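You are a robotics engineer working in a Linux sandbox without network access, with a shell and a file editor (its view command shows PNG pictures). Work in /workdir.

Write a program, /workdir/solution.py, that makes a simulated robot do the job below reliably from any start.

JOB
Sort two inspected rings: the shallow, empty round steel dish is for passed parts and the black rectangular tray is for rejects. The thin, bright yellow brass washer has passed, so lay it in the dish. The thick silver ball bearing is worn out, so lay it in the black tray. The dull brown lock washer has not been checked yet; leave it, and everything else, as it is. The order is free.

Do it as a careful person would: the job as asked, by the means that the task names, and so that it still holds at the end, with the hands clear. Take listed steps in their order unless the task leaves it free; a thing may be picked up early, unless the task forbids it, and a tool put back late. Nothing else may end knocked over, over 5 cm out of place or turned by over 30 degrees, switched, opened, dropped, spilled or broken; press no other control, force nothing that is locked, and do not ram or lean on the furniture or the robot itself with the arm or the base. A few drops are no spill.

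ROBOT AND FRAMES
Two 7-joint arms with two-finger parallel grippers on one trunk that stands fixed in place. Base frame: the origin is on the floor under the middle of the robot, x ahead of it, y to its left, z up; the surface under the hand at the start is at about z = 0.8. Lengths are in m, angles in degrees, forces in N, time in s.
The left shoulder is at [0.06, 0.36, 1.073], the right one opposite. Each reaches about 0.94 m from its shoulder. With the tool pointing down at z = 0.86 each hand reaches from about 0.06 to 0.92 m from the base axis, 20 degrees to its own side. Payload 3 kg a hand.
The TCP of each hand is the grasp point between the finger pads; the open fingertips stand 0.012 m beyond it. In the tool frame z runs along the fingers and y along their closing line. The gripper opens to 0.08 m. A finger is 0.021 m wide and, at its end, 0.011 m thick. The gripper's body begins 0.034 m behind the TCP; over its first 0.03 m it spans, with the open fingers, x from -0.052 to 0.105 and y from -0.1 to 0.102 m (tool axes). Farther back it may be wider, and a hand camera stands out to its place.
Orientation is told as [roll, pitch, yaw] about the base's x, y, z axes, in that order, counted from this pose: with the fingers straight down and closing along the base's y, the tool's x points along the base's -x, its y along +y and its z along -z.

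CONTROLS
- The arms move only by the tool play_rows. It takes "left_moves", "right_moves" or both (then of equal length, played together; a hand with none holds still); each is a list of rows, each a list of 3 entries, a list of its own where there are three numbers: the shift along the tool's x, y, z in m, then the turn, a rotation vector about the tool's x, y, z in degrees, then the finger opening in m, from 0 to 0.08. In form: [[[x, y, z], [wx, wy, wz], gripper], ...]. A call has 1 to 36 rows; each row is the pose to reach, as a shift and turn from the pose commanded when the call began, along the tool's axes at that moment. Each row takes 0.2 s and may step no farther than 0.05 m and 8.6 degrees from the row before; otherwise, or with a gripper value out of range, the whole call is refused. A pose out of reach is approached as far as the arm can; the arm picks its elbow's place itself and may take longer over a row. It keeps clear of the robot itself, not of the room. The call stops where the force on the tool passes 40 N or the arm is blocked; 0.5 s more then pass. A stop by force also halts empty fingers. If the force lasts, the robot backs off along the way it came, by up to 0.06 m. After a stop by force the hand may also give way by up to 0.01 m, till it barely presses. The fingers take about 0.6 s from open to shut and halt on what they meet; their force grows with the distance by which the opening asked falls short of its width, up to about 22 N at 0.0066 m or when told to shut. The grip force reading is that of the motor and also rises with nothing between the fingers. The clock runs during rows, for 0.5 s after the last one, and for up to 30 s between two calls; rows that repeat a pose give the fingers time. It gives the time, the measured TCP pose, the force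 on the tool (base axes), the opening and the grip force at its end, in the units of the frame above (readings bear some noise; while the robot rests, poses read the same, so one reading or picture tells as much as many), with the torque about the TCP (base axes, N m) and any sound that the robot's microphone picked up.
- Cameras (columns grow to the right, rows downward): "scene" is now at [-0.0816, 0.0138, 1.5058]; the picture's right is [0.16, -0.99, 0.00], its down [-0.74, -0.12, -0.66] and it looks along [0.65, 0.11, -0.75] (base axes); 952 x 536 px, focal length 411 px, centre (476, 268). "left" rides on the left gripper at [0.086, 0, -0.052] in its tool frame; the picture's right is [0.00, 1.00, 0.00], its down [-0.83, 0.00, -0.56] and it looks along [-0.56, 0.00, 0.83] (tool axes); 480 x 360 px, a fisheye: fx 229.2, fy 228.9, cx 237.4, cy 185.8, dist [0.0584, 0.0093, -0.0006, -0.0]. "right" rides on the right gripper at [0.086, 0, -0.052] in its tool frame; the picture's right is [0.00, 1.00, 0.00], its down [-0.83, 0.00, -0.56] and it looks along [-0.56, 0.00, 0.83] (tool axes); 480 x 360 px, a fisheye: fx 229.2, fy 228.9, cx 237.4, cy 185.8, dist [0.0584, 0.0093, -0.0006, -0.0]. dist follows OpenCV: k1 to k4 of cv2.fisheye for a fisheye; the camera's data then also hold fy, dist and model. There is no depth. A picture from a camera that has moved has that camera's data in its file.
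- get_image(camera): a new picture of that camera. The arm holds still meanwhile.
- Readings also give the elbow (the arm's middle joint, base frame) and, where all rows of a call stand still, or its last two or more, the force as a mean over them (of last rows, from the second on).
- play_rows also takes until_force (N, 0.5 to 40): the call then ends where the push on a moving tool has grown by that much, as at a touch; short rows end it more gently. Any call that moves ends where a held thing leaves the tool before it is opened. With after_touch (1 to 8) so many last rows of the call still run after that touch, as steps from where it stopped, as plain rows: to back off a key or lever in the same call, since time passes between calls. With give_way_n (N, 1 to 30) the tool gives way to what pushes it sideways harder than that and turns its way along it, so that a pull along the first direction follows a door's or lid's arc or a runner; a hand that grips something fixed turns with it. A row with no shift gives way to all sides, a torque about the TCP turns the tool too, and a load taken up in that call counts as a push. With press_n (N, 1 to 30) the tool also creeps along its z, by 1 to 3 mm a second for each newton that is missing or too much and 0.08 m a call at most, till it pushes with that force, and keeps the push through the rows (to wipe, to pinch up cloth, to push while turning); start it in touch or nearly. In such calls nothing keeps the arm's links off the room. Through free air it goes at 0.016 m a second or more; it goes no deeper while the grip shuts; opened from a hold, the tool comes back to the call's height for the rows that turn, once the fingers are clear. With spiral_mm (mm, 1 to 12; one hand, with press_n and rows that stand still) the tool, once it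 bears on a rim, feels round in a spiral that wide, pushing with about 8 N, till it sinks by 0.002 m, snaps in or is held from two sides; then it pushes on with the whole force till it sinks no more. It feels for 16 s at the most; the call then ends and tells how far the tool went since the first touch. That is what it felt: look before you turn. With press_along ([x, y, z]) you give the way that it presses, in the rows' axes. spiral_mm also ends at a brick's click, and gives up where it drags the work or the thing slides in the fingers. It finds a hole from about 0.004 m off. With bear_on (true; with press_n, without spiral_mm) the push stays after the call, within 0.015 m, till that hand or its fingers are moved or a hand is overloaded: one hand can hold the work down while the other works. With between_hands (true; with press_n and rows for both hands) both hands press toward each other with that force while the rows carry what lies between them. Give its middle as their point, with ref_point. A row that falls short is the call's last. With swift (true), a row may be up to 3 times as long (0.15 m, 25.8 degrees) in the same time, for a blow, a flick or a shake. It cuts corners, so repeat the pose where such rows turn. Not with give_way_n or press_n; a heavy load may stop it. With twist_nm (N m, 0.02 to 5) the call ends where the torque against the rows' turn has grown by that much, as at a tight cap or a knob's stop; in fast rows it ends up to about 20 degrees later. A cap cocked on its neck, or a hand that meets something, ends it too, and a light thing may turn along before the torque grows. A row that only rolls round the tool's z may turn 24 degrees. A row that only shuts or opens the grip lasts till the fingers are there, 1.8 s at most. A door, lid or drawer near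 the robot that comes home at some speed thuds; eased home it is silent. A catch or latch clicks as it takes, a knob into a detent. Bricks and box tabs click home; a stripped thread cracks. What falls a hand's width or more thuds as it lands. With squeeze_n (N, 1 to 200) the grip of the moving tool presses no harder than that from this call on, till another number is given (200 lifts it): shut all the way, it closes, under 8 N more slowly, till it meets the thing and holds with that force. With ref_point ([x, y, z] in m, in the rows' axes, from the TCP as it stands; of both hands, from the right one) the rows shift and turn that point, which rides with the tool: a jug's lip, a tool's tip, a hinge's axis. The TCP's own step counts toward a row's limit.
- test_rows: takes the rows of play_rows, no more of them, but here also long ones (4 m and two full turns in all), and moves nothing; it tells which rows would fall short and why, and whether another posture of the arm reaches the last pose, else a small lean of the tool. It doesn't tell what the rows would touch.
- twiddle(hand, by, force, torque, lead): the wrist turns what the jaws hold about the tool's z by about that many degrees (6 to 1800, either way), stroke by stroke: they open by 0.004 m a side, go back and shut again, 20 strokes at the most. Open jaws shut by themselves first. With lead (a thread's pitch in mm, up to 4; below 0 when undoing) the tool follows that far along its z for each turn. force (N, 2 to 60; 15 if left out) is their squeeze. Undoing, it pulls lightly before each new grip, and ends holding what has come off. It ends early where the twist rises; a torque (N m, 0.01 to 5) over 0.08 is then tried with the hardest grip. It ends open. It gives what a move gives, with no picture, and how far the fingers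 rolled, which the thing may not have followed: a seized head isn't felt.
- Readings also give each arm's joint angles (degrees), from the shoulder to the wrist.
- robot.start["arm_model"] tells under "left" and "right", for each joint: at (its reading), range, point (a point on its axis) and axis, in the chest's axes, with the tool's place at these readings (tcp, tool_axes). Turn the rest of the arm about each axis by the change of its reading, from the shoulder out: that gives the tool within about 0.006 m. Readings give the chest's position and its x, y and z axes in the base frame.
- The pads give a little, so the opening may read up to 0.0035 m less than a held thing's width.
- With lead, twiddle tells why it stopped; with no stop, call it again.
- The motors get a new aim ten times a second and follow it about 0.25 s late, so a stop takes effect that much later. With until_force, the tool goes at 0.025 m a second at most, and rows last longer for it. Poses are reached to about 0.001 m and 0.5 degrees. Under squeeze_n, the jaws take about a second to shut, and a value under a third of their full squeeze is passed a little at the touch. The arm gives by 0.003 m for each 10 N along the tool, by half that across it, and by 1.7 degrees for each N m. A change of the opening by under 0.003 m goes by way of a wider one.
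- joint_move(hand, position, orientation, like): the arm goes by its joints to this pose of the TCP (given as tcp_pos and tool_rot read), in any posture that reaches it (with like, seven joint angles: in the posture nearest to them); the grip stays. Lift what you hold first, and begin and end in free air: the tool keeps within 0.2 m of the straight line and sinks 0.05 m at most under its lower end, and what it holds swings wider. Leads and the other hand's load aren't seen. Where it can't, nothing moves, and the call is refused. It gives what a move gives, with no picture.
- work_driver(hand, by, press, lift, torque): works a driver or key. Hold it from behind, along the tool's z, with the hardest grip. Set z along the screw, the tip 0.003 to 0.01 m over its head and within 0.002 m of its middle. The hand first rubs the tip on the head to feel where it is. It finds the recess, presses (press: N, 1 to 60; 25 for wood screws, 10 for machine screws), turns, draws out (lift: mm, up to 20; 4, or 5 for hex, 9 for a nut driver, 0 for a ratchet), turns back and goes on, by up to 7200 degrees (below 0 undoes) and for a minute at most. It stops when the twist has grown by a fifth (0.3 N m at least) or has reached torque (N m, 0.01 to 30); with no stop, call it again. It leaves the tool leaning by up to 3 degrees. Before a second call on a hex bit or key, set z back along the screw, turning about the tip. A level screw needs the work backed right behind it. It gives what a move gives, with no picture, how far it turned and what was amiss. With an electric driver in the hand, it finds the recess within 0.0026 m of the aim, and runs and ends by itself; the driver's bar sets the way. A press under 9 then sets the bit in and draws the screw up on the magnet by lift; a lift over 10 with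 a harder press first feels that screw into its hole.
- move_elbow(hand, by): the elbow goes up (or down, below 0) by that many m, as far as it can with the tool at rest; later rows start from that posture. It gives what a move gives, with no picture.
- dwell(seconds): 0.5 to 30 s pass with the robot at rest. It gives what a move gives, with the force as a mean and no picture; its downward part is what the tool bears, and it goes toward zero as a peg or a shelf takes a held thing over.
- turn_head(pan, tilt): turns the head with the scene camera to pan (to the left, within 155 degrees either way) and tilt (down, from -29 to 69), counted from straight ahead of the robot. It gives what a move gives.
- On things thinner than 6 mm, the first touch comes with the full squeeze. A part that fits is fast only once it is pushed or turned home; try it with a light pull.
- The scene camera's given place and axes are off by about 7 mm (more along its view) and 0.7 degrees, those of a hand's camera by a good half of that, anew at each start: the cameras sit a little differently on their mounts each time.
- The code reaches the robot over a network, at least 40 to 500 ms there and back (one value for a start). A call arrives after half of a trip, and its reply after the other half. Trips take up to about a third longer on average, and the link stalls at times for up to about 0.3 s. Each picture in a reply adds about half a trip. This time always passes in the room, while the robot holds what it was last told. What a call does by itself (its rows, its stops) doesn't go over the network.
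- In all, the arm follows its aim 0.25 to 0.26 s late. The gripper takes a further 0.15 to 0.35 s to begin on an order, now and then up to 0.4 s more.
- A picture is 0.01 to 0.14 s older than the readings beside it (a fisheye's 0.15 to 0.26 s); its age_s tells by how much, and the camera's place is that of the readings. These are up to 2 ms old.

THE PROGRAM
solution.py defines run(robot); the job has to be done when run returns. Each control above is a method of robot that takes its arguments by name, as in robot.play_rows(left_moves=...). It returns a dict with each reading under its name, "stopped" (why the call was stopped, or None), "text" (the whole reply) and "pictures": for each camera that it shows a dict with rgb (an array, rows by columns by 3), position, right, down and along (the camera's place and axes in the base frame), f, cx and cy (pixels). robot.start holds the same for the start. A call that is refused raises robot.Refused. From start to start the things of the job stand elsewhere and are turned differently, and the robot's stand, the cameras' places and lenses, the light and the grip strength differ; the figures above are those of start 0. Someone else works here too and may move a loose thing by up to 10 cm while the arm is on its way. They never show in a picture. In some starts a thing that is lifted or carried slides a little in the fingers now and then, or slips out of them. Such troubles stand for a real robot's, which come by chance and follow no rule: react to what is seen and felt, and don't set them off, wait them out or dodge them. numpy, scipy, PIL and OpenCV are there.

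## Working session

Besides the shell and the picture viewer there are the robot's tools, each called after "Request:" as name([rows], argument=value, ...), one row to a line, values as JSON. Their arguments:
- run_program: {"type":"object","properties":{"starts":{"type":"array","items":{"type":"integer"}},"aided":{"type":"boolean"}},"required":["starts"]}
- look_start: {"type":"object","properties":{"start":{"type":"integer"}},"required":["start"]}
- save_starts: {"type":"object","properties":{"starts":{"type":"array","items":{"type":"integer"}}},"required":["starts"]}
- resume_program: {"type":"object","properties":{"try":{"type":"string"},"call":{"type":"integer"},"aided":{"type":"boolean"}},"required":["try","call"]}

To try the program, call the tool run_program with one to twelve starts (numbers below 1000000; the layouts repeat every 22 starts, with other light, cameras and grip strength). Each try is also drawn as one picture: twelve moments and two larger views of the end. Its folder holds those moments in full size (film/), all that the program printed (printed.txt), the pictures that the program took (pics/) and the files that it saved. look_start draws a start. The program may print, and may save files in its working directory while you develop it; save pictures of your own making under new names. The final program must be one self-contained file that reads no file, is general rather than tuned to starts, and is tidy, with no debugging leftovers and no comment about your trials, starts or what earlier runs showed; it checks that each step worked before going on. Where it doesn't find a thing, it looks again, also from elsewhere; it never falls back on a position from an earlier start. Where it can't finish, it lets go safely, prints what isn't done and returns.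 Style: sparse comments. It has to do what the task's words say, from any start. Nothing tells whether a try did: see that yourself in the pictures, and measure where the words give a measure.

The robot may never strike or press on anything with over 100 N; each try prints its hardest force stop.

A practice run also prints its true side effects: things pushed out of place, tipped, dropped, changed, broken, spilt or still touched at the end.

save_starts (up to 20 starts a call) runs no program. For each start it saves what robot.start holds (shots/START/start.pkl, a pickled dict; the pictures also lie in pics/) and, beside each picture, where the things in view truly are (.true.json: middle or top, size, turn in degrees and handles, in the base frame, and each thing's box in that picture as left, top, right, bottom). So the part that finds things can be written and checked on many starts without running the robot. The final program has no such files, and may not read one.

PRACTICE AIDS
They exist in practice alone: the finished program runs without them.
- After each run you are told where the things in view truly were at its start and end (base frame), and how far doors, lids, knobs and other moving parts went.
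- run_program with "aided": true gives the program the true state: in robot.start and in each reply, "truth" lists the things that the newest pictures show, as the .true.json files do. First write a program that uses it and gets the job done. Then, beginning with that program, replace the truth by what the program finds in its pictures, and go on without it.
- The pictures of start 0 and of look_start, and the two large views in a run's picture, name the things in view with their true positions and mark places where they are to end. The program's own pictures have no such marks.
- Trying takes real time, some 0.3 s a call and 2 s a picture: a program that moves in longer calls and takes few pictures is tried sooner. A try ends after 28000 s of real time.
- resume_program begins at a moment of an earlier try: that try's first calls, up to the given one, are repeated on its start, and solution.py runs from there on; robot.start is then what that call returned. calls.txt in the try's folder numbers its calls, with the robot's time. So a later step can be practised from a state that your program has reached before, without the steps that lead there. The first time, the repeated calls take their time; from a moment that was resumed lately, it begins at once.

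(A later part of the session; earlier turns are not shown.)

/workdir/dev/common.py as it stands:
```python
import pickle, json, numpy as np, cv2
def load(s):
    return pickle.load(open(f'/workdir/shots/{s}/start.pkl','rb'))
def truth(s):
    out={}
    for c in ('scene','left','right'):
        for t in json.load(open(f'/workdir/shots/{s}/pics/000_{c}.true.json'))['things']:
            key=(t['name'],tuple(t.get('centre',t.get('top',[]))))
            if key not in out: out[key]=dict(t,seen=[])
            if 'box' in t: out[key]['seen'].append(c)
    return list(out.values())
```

View /workdir/dev/m0.png

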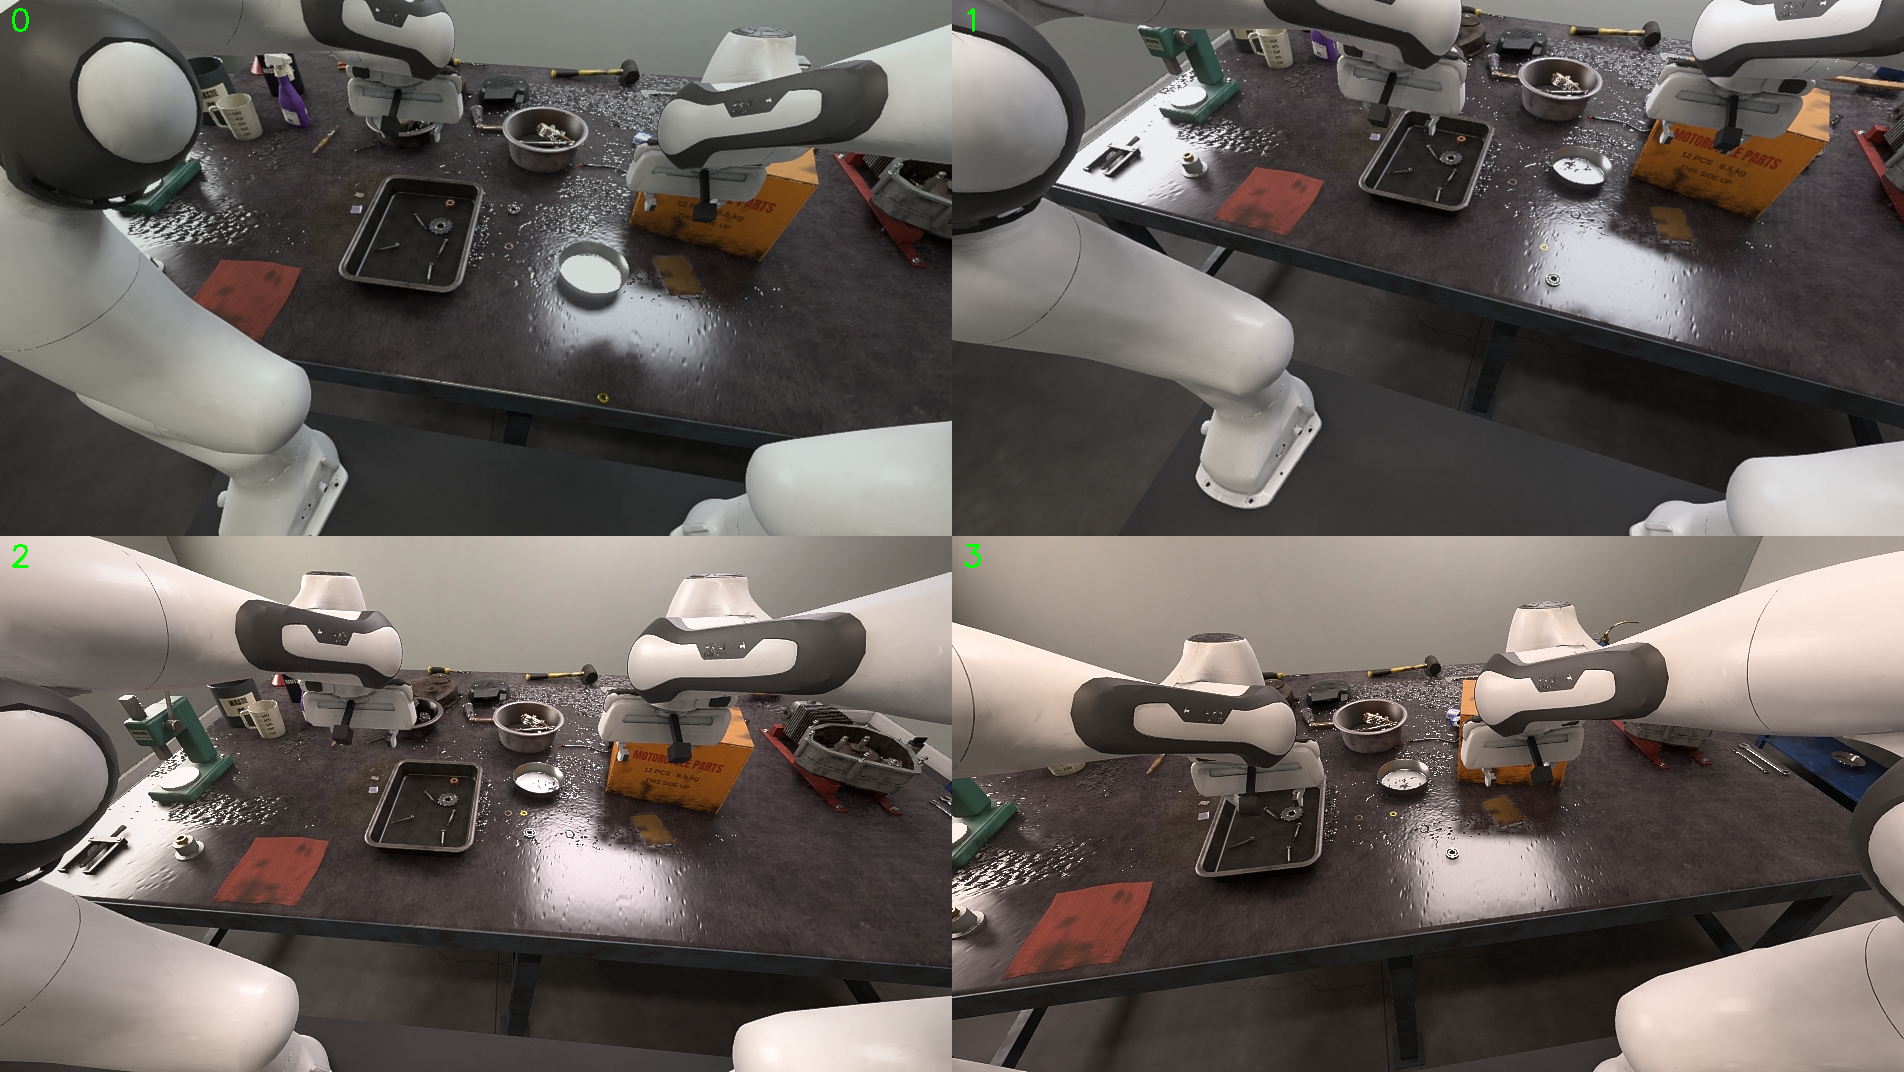

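View /workdir/dev/m1.png

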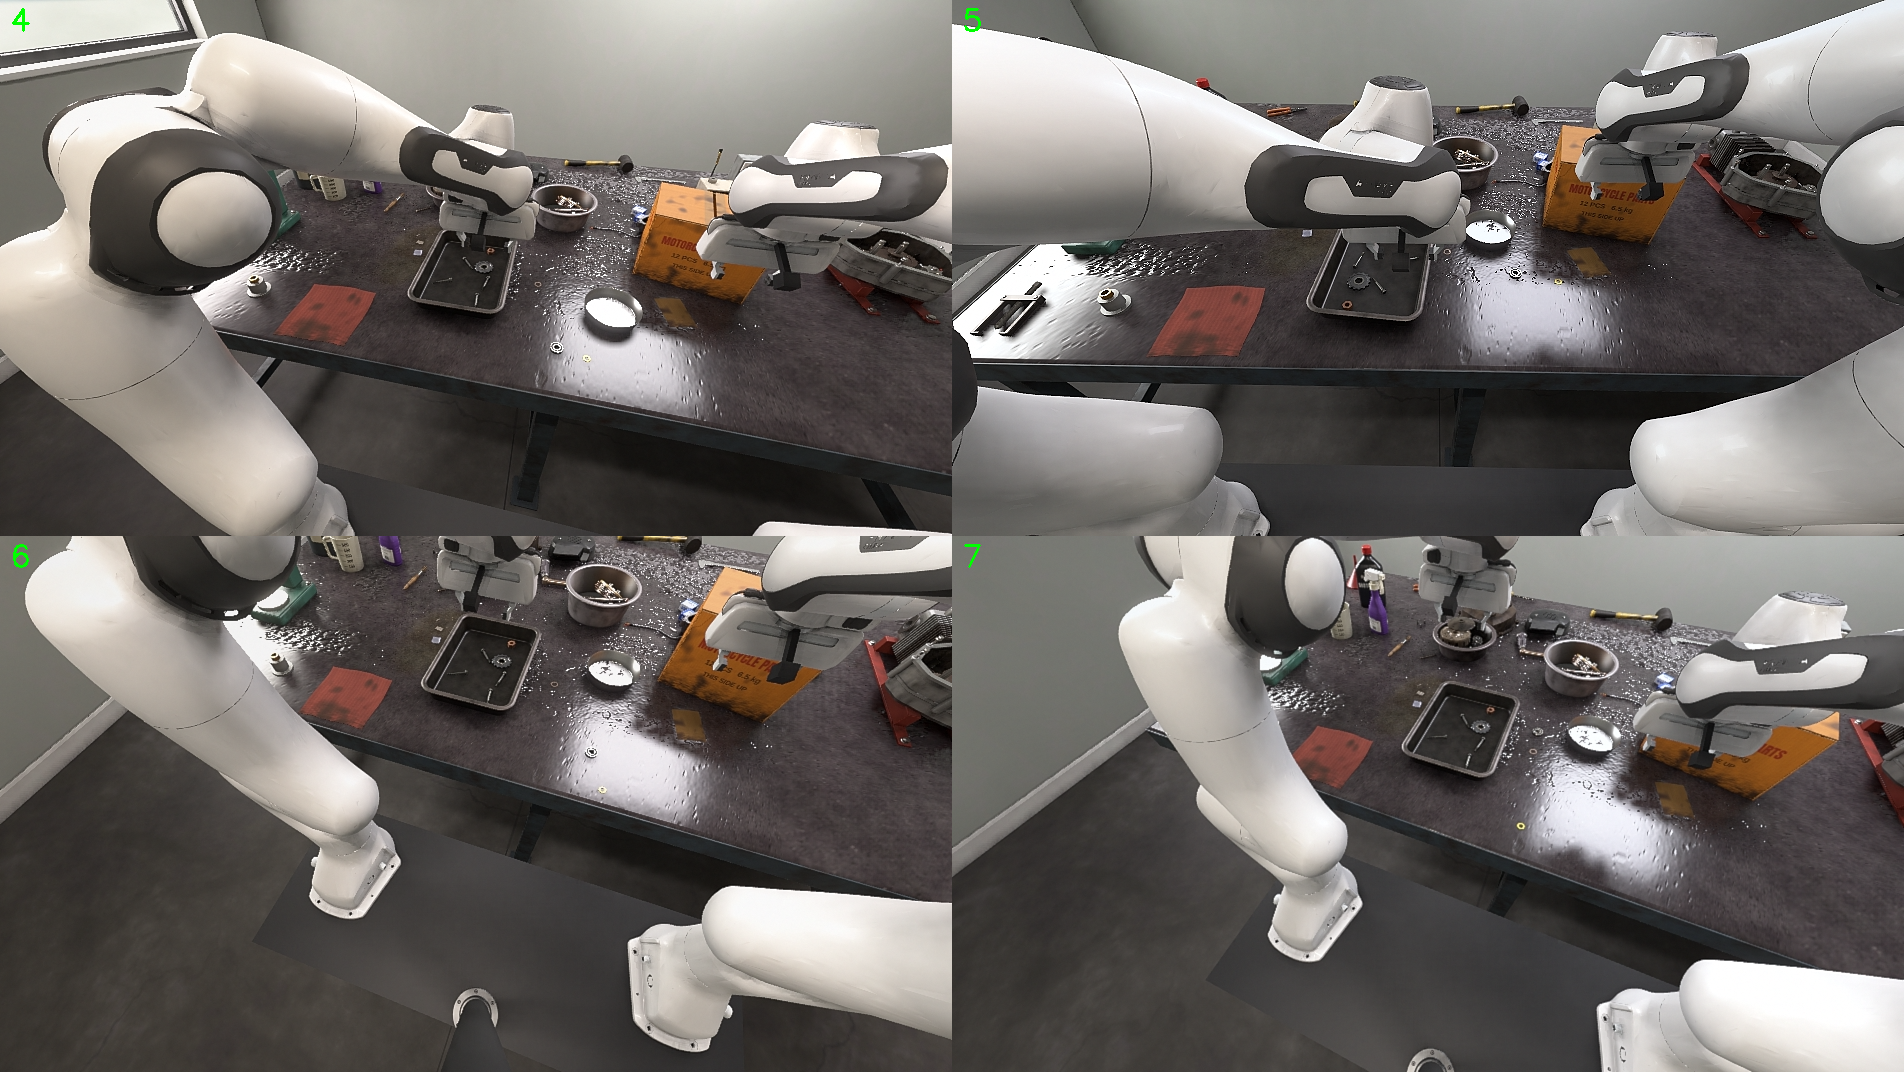

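View /workdir/dev/m2.png

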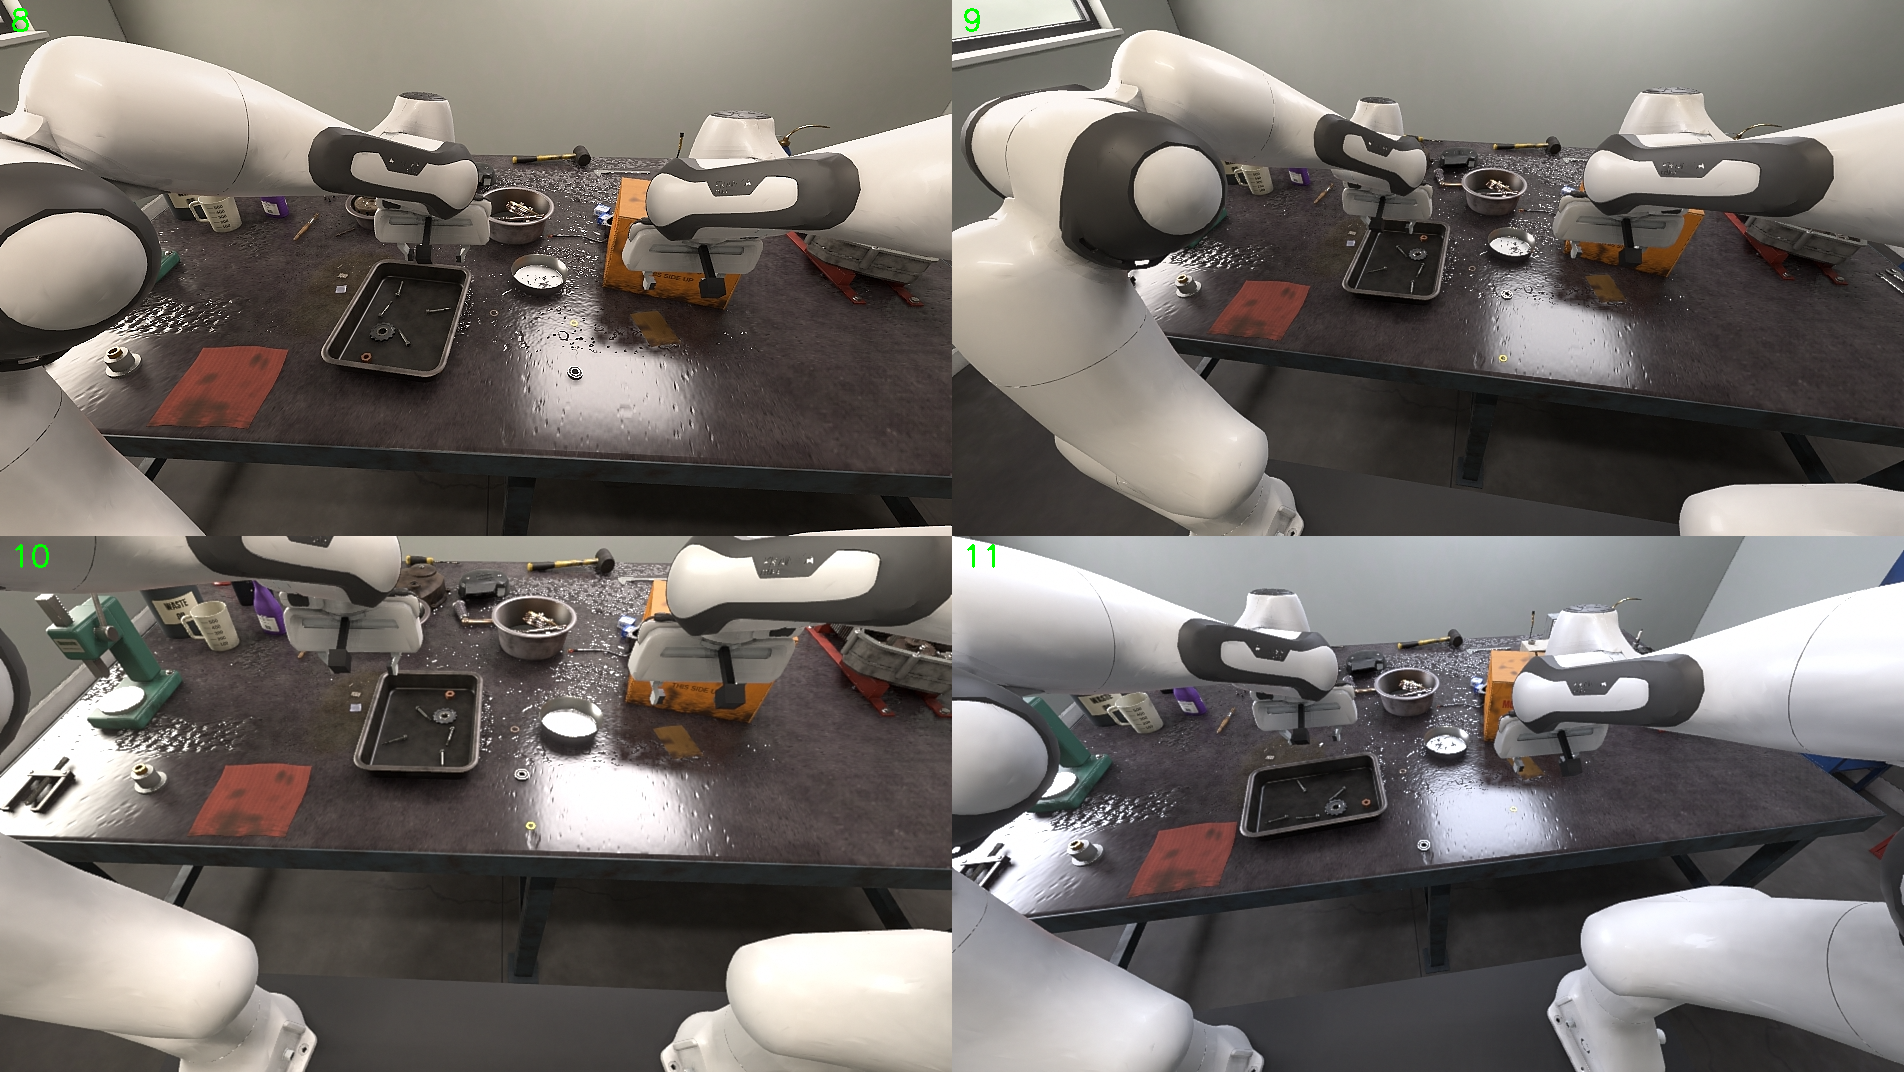

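View /workdir/dev/m4.png

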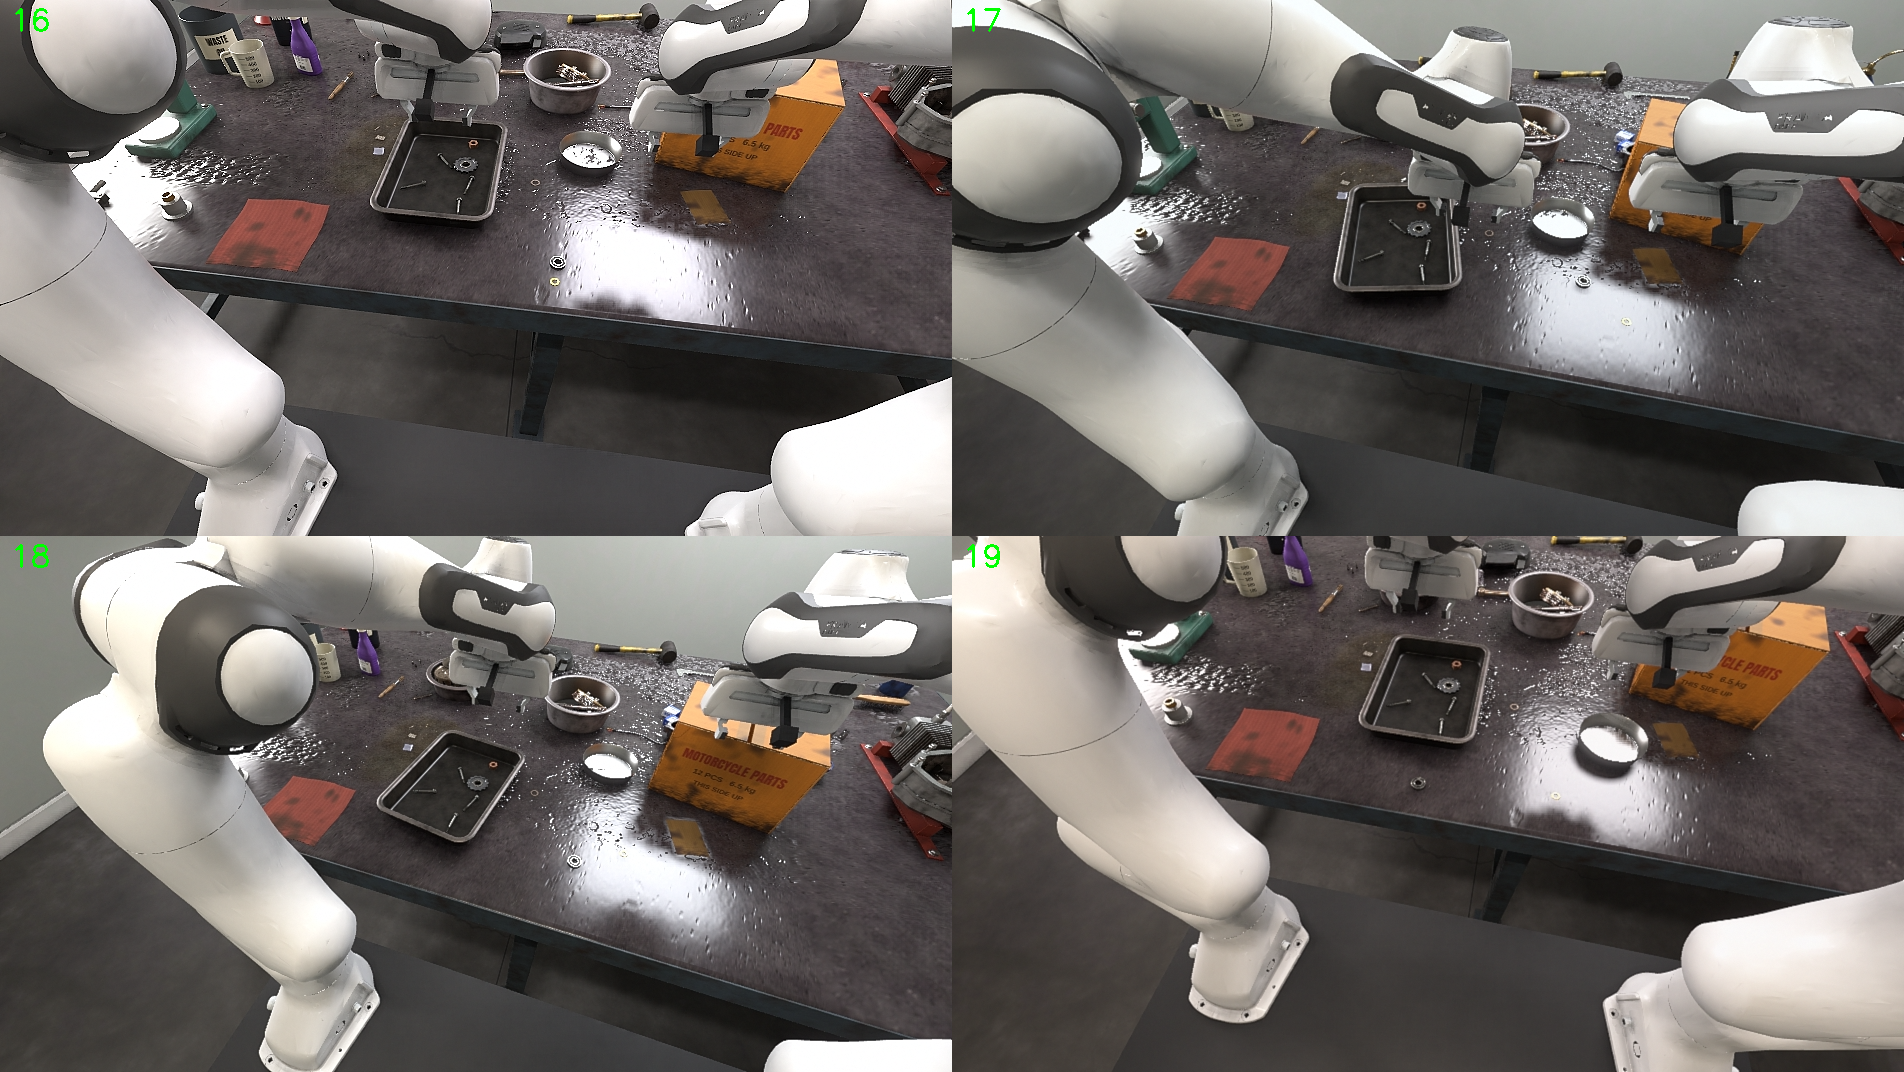

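```bash
cd /workdir/dev; python3 -c "
from common import *
ims=[]
for s in range(1,7):
    d=load(s)
    for c in ('left','right'):
        im=d['pictures'][c]['rgb'][:,:,::-1].copy(); cv2.putText(im,str(s)+c,(10,30),0,1,(0,255,0),2); ims.append(im)
cv2.imwrite(f'h.png',np.vstack([np.hstack(ims[i:i+4]) for i in (0,4,8)]))
for s in range(40):
    for t in truth(s):
        if t['name'] in('parts carton',): print(s,t['centre'],t['size'],t['yaw'])
    print(s,[ (t['top'],t['yaw']) for t in truth(s) if t['name']=='soak dish'], [ (t['pivot'],t['axis']) for t in truth(s) if t['name']=='left carton flap'])
"
```

```text
0 [0.789, -0.412, 0.907] [0.225, 0.3, 0.215] 166.0
0 [([0.537, -0.14, 0.804], 168.0)] [([0.826, -0.267, 1.017], [-0.97, 0.25, 0.0])]
1 [0.939, -0.412, 0.907] [0.225, 0.3, 0.215] 166.0
1 [([0.831, -0.107, 0.804], 162.0)] [([0.976, -0.267, 1.017], [-0.97, 0.25, 0.0])]
2 [([0.832, -0.086, 0.804], 101.0)] [([0.926, -0.317, 1.017], [-0.97, 0.25, 0.0])]
3 [([0.884, -0.085, 0.804], -24.0)] []
4 [([0.668, -0.205, 0.804], 44.0)] []
5 [0.889, -0.512, 0.907] [0.225, 0.3, 0.215] 166.0
5 [([0.777, -0.171, 0.804], 110.0)] [([0.926, -0.367, 1.017], [-0.97, 0.25, 0.0])]
6 [([0.788, -0.101, 0.804], -24.0)] [([0.926, -0.267, 1.017], [-0.97, 0.25, 0.0])]
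7 [([0.761, -0.15, 0.804], 139.0)] [([0.876, -0.317, 1.017], [-0.97, 0.25, 0.0])]
8 [([0.837, -0.119, 0.804], -46.0)] [([0.926, -0.317, 1.017], [-0.97, 0.25, 0.0])]
9 [([0.864, -0.118, 0.804], -135.0)] []
10 [([0.765, -0.183, 0.804], -148.0)] []
11 [([0.851, -0.205, 0.804], 150.0)] []
12 [([0.682, -0.179, 0.804], 114.0)] [([0.976, -0.267, 1.017], [-0.97, 0.25, 0.0])]
13 [([0.787, -0.169, 0.804], 140.0)] [([0.976, -0.317, 1.017], [-0.97, 0.25, 0.0])]
14 [([0.7, -0.161, 0.804], -176.0)] []
15 [([0.852, -0.143, 0.804], 153.0)] []
16 [([0.856, -0.126, 0.804], -4.0)] [([0.976, -0.317, 1.017], [-0.97, 0.25, 0.0])]
17 [([0.757, -0.118, 0.804], -37.0)] []
18 [0.839, -0.362, 0.907] [0.225, 0.3, 0.215] 166.0
18 [([0.813, -0.079, 0.804], 176.0)] [([0.876, -0.217, 1.017], [-0.97, 0.25, 0.0])]
19 [([0.613, -0.276, 0.804], 136.0)] []
20 [([0.81, -0.106, 0.804], -163.0)] [([0.876, -0.317, 1.017], [-0.97, 0.25, 0.0])]
21 [0.789, -0.312, 0.907] [0.225, 0.3, 0.215] 166.0
21 [([0.63, 0.013, 0.804], -67.0)] [([0.826, -0.167, 1.017], [-0.97, 0.25, 0.0])]
22 [([0.537, -0.14, 0.804], 168.0)] [([0.826, -0.267, 1.017], [-0.97, 0.25, 0.0])]
23 [([0.831, -0.107, 0.804], 162.0)] [([0.976, -0.267, 1.017], [-0.97, 0.25, 0.0])]
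24 [([0.832, -0.086, 0.804], 101.0)] [([0.926, -0.317, 1.017], [-0.97, 0.25, 0.0])]
25 [([0.884, -0.085, 0.804], -24.0)] [([0.976, -0.267, 1.017], [-0.97, 0.25, 0.0])]
26 [([0.668, -0.205, 0.804], 44.0)] [([0.976, -0.317, 1.017], [-0.97, 0.25, 0.0])]
27 [([0.777, -0.171, 0.804], 110.0)] []
28 [0.889, -0.412, 0.907] [0.225, 0.3, 0.215] 166.0
28 [([0.788, -0.101, 0.804], -24.0)] [([0.926, -0.267, 1.017], [-0.97, 0.25, 0.0])]
29 [([0.761, -0.15, 0.804], 139.0)] [([0.876, -0.317, 1.017], [-0.97, 0.25, 0.0])]
30 [([0.837, -0.119, 0.804], -46.0)] [([0.926, -0.317, 1.017], [-0.97, 0.25, 0.0])]
31 [([0.864, -0.118, 0.804], -135.0)] []
32 [([0.765, -0.183, 0.804], -148.0)] []
33 [([0.851, -0.205, 0.804], 150.0)] []
34 [0.939, -0.412, 0.907] [0.225, 0.3, 0.215] 166.0
34 [([0.682, -0.179, 0.804], 114.0)] [([0.976, -0.267, 1.017], [-0.97, 0.25, 0.0])]
35 [([0.787, -0.169, 0.804], 140.0)] []
36 [([0.7, -0.161, 0.804], -176.0)] []
37 [([0.852, -0.143, 0.804], 153.0)] []
38 [([0.856, -0.126, 0.804], -4.0)] []
39 [([0.757, -0.118, 0.804], -37.0)] [([0.926, -0.267, 1.017], [-0.97, 0.25, 0.0])]
```

View /workdir/dev/h.png

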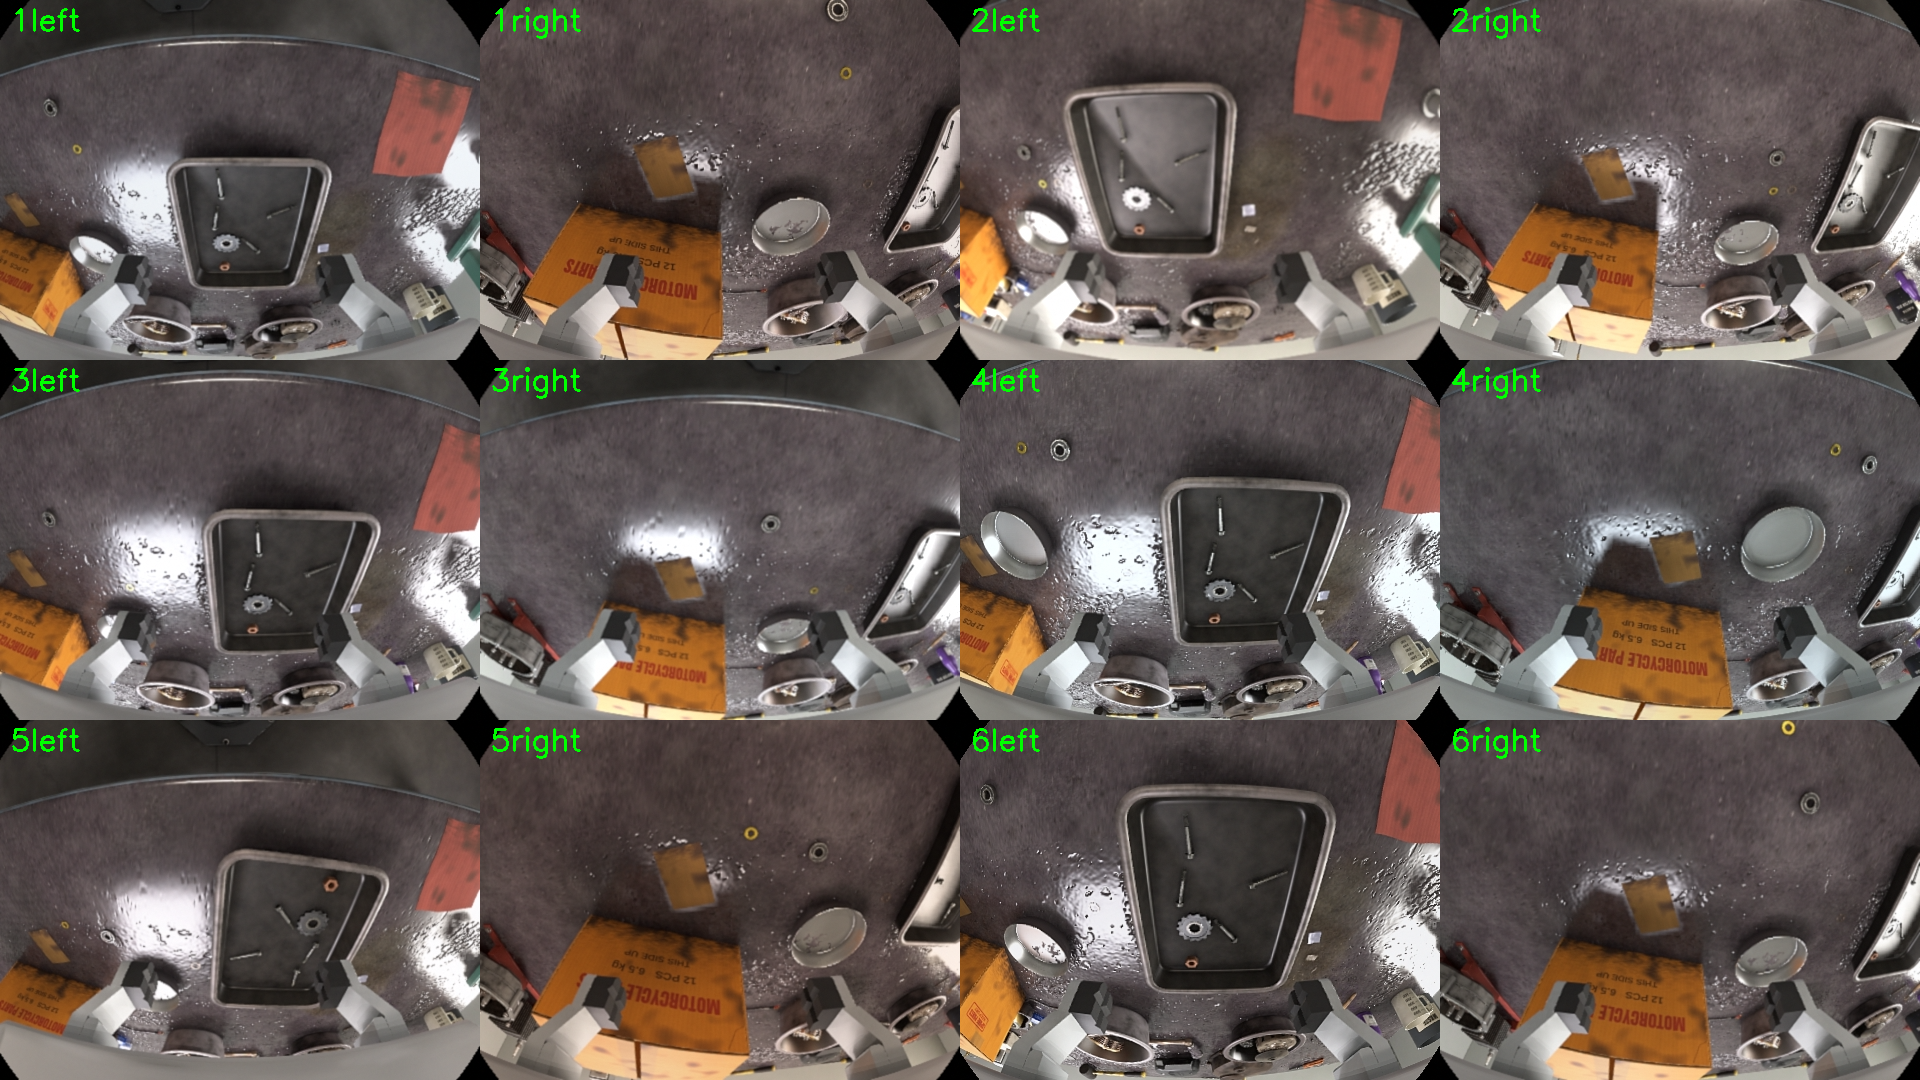

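```bash
cd /workdir; cat > solution.py <<'E'
import numpy as np
from scipy.spatial.transform import Rotation as Rot
R0=np.diag([-1.,1.,-1.])
def rot_of(rpy): return Rot.from_euler('xyz',rpy,degrees=True).as_matrix()@R0
def ori(yaw,tilt=0,az=None):
    az=yaw if az is None else az
    a=np.radians(az)
    return Rot.from_rotvec(np.radians(tilt)*np.array([np.sin(a),-np.cos(a),0])).as_matrix()@rot_of([0,0,yaw])
class B:
    def __init__(s,robot):
        s.r=robot; s.last=robot.start; s.grip={'left':.08,'right':.08}
    def pose(s,h): return np.array(s.last[h+'_tcp_pos']),rot_of(s.last[h+'_tool_rot'])
    def rows(s,h,p,R,step=.045,hold=0):
        p0,Ra=s.pose(h)
        d=Ra.T@(np.array(p)-p0); w=Rot.from_matrix(Ra.T@R).as_rotvec(degrees=True)
        n=int(max(1,np.ceil(np.linalg.norm(d)/step),np.ceil(np.linalg.norm(w)/8)))
        rows=[[list(d*k/n),list(w*k/n),s.grip[h]] for k in range(1,n+1)]
        return rows+[rows[-1]]*hold
    def go(s,h,p,R,g=None,step=.045,hold=0,**kw):
        if g is not None: s.grip[h]=g
        s.last=s.r.play_rows(**{h+'_moves':s.rows(h,p,R,step,hold)},**kw)
        L=s.last
        print('GO',h,np.round(p,4),kw,'->',L[h+'_tcp_pos'],L[h+'_tool_rot'],'F',L[h+'_force'],'w',L[h+'_width'],L[h+'_gripper_force'],'stop',L['stopped'],'t',L['clock'],list(L['pictures']),L[h+'_joint angles'])
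        return L
def run(robot):
    b=B(robot)
    T={t['name']:t for t in robot.start['truth'] if 'centre' in t}
    dish=[t for t in robot.start['truth'] if t['name']=='soak dish'][0]['top']
    for h,name,goal,tilt in (('right','brass washer',dish,15),('left','worn ball bearing',np.array(T['drain tray']['centre'])+[-.02,0,0],0)):
        w=np.array(T[name]['centre']); R=ori(0)
        if h=='left':
            b.go('right',[.35,-.4,1.1],ori(0))
        else:
            b.go('left',[.35,.4,1.1],ori(0))
        L=b.go(h,[w[0],w[1],1.03],R); print(L['text'])
        b.go(h,[w[0]+.05,w[1],.92],R)
        b.go(h,[w[0],w[1],.86],R,g=.045)
        L=b.go(h,[w[0],w[1],.825],R)
        print([t for t in L['truth'] if name in t['name']])
        L=b.go(h,[w[0],w[1],.805],R,step=.002,until_force=3); print(L['text'])
        p,_=b.pose(h)
        L=b.go(h,p,R,g=0.0,hold=3); print(L['text'])
        L=b.go(h,p+[0,0,.02],R,step=.01); print(L['text'])
        print([t for t in L['truth'] if name in t['name']])
        b.go(h,p+[0,0,.08],R)
        sh=np.array([.06,.36 if h=='left' else -.36]); az=np.degrees(np.arctan2(*(np.array(goal[:2])-sh)[::-1]))
        R=ori(az if tilt else 0,tilt,az)
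        print(robot.test_rows(**{h+'_moves':b.rows(h,[goal[0],goal[1],.82],ori(az))})['text'])
        b.go(h,[goal[0],goal[1],.89],R)
        b.go(h,[goal[0],goal[1],.835],R)
        L=b.go(h,[goal[0],goal[1],.81],R,step=.002,until_force=3); print(L['text'])
        p,_=b.pose(h)
        b.go(h,p,R,g=.045,hold=3)
        L=b.go(h,p+[0,0,.08],R)
        print([t for t in L['truth'] if name in t['name']])
        b.go(h,p+[-.05,0,.24],R)
    print(robot.turn_head(pan=0,tilt=45)['text'])
E
```

```text
(no output)
```

Request:
run_program(starts=[1], aided=true)

```text
start 1: the program ran to its end; ended at 52 s after 33 calls; force stops 0; side effects: none; picture: runs/003_start1/film.png
truly, at the start (base frame, m): brass washer middle [0.552, -0.056, 0.801], turned 25.0 degrees; soak dish top [0.831, -0.107, 0.804], turned 162.0 degrees; worn ball bearing middle [0.465, -0.085, 0.804], turned 163.0 degrees; drain tray top [0.74, 0.267, 0.804], turned -90.0 degrees; cardboard scrap middle [0.718, -0.335, 0.802]; long flange bolt middle [0.628, 0.216, 0.808], turned 6.0 degrees; worn ball bearing inner race middle [0.465, -0.085, 0.804], turned to 0.0 degrees (shut 0.0, open 360.0); long flange bolt middle [0.691, 0.336, 0.808], turned -66.0 degrees; left carton flap middle [0.958, -0.337, 1.017], turned to -0.0 degrees (shut 0.0, open 190.0); long flange bolt middle [0.709, 0.206, 0.808], turned -9.0 degrees; clean steel dish middle [0.831, -0.107, 0.818], turned 162.0 degrees; drain tray middle [0.74, 0.267, 0.825], turned -90.0 degrees; right carton flap middle [0.919, -0.487, 1.017], turned to -0.0 degrees (shut 0.0, open 190.0); front sprocket middle [0.785, 0.224, 0.807], turned -88.0 degrees; parts carton middle [0.939, -0.412, 0.907], turned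 166.0 degrees; long flange bolt middle [0.793, 0.278, 0.808], turned 41.0 degrees
truly, at the end (base frame, m): brass washer middle [0.834, -0.108, 0.805], turned 31.0 degrees; soak dish top [0.831, -0.108, 0.804], turned 162.0 degrees; worn ball bearing middle [0.721, 0.267, 0.808], turned 164.0 degrees; drain tray top [0.74, 0.267, 0.804], turned -90.0 degrees; worn ball bearing inner race middle [0.721, 0.267, 0.808], turned to 0.0 degrees (shut 0.0, open 360.0); drain tray middle [0.74, 0.267, 0.825], turned -90.0 degrees; long flange bolt middle [0.628, 0.216, 0.808], turned 6.0 degrees; long flange bolt middle [0.691, 0.336, 0.808], turned -66.0 degrees; long flange bolt middle [0.709, 0.206, 0.808], turned -9.0 degrees; front sprocket middle [0.785, 0.224, 0.807], turned -88.0 degrees; long flange bolt middle [0.793, 0.278, 0.808], turned 41.0 degrees; rusty nut middle [0.869, 0.218, 0.81], turned -88.0 degrees; foil seal middle [0.822, 0.459, 0.801]; hose clip piece middle [0.878, 0.472, 0.801], turned -100.0 degrees
truly, parts that move: worn ball bearing inner race turns from 0 (shut) to 360 (open) degrees: 0 at the start, 0 to 0 on the way, 0 at the end; left carton flap turns from 0 (shut) to 190 (open) degrees: -0 at the start, -0 to -0 on the way, -0 at the end; right carton flap turns from 0 (shut) to 190 (open) degrees: -0 at the start, -0 to -0 on the way, -0 at the end
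.7205, 0.2673, 0.8162]
left_tool_rot: [-0.2, -0.1, -0.1]
left_force: [-0.1, -0.3, 0.8]
left_ft_torque: [0.0, 0.03, -0.01]
left_width: 0.0304
left_gripper_force: 24.1
left_joint angles: [-5.5, 41.3, 14.9, 99.1, -14.5, 41.3, 16.7]
left_elbow: [0.3259, 0.3674, 1.2586]
right_tcp_pos: [0.3543, -0.401, 1.0999]
right_tool_rot: [-0.3, 0.2, 0.1]
right_force: [-0.7, -0.8, 0.4]
right_ft_torque: [0.04, 0.02, 0.01]
right_width: 0.0453
right_gripper_force: 0.1
right_joint angles: [-5.9, -48.4, -1.5, 156.0, -1.6, 72.6, -6.5]
right_elbow: [-0.1206, -0.3413, 1.3428]
left joints allow a turn about the tool's z of: [250.0, -140.0]
chest position: [0.0001, 0.0002, 1.0731]
chest axes: [[1.0, 0.0, 0.0], [0.0, 1.0, 0.0], [0.0, 0.0, 1.0]]
head pan, tilt: [17.3, 52.2]
stopped in row 12 (left hand): the force on the tool changed by as much as was asked; the commanded pose now lies on the row's line, as far along as the tool got
GO left [0.7205 0.2673 0.8162] {} -> [0.7205, 0.2673, 0.8161] [-0.2, -0.1, -0.1] F [0.1, -0.2, -0.5] w 0.0458 0.0 stop None t 48.5 [] [-5.5, 41.3, 14.9, 99.1, -14.5, 41.3, 16.7]
GO left [0.7205 0.2673 0.8962] {} -> [0.7215, 0.2682, 0.8953] [0.1, 0.5, -0.1] F [-0.6, -0.6, -0.9] w 0.0458 0.1 stop None t 49.4 [] [-6.5, 33.6, 16.4, 98.7, -11.8, 49.9, 15.0]
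[{'name': 'worn ball bearing', 'centre': [0.721, 0.267, 0.808], 'size': [0.032, 0.032, 0.009], 'yaw': 164.0, 'tilt': 0, 'foot_top_z': [0.804, 0.813]}, {'name': 'worn ball bearing inner race', 'centre': [0.721, 0.267, 0.808], 'moves': 'turns', 'axis': [0.0, 0.0, 1.0], 'pivot': [0.721, 0.267, 0.804], 'now': 0.0, 'shut_open': [0.0, 360.0]}]
GO left [0.6705 0.2673 1.0562] {} -> [0.6699, 0.2669, 1.0575] [0.2, -0.3, 0.0] F [0.4, 1.9, -0.1] w 0.0458 0.0 stop None t 50.8 [] [-8.8, 13.0, 19.0, 104.5, -5.0, 63.1, 12.0]
clock: 52.0
left_tcp_pos: [0.6699, 0.2667, 1.0583]
left_tool_rot: [0.2, -0.2, 0.0]
left_force: [0.2, 0.7, 0.1]
left_ft_torque: [0.01, -0.01, -0.01]
left_width: 0.0458
left_gripper_force: 0.1
left_joint angles: [-8.8, 13.1, 19.0, 104.3, -5.0, 63.3, 12.0]
left_elbow: [0.2096, 0.3562, 1.3646]
right_tcp_pos: [0.3543, -0.401, 1.0999]
right_tool_rot: [-0.3, 0.2, 0.1]
right_force: [-0.3, 0.1, 0.5]
right_ft_torque: [0.0, -0.02, -0.01]
right_width: 0.0453
right_gripper_force: 0.0
right_joint angles: [-5.9, -48.4, -1.5, 156.0, -1.6, 72.6, -6.5]
right_elbow: [-0.1229, -0.3427, 1.3448]
chest position: [0.0001, 0.0002, 1.0731]
chest axes: [[1.0, 0.0, 0.0], [0.0, 1.0, 0.0], [0.0, 0.0, 1.0]]
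head pan, tilt: [0.0, 45.1]
```

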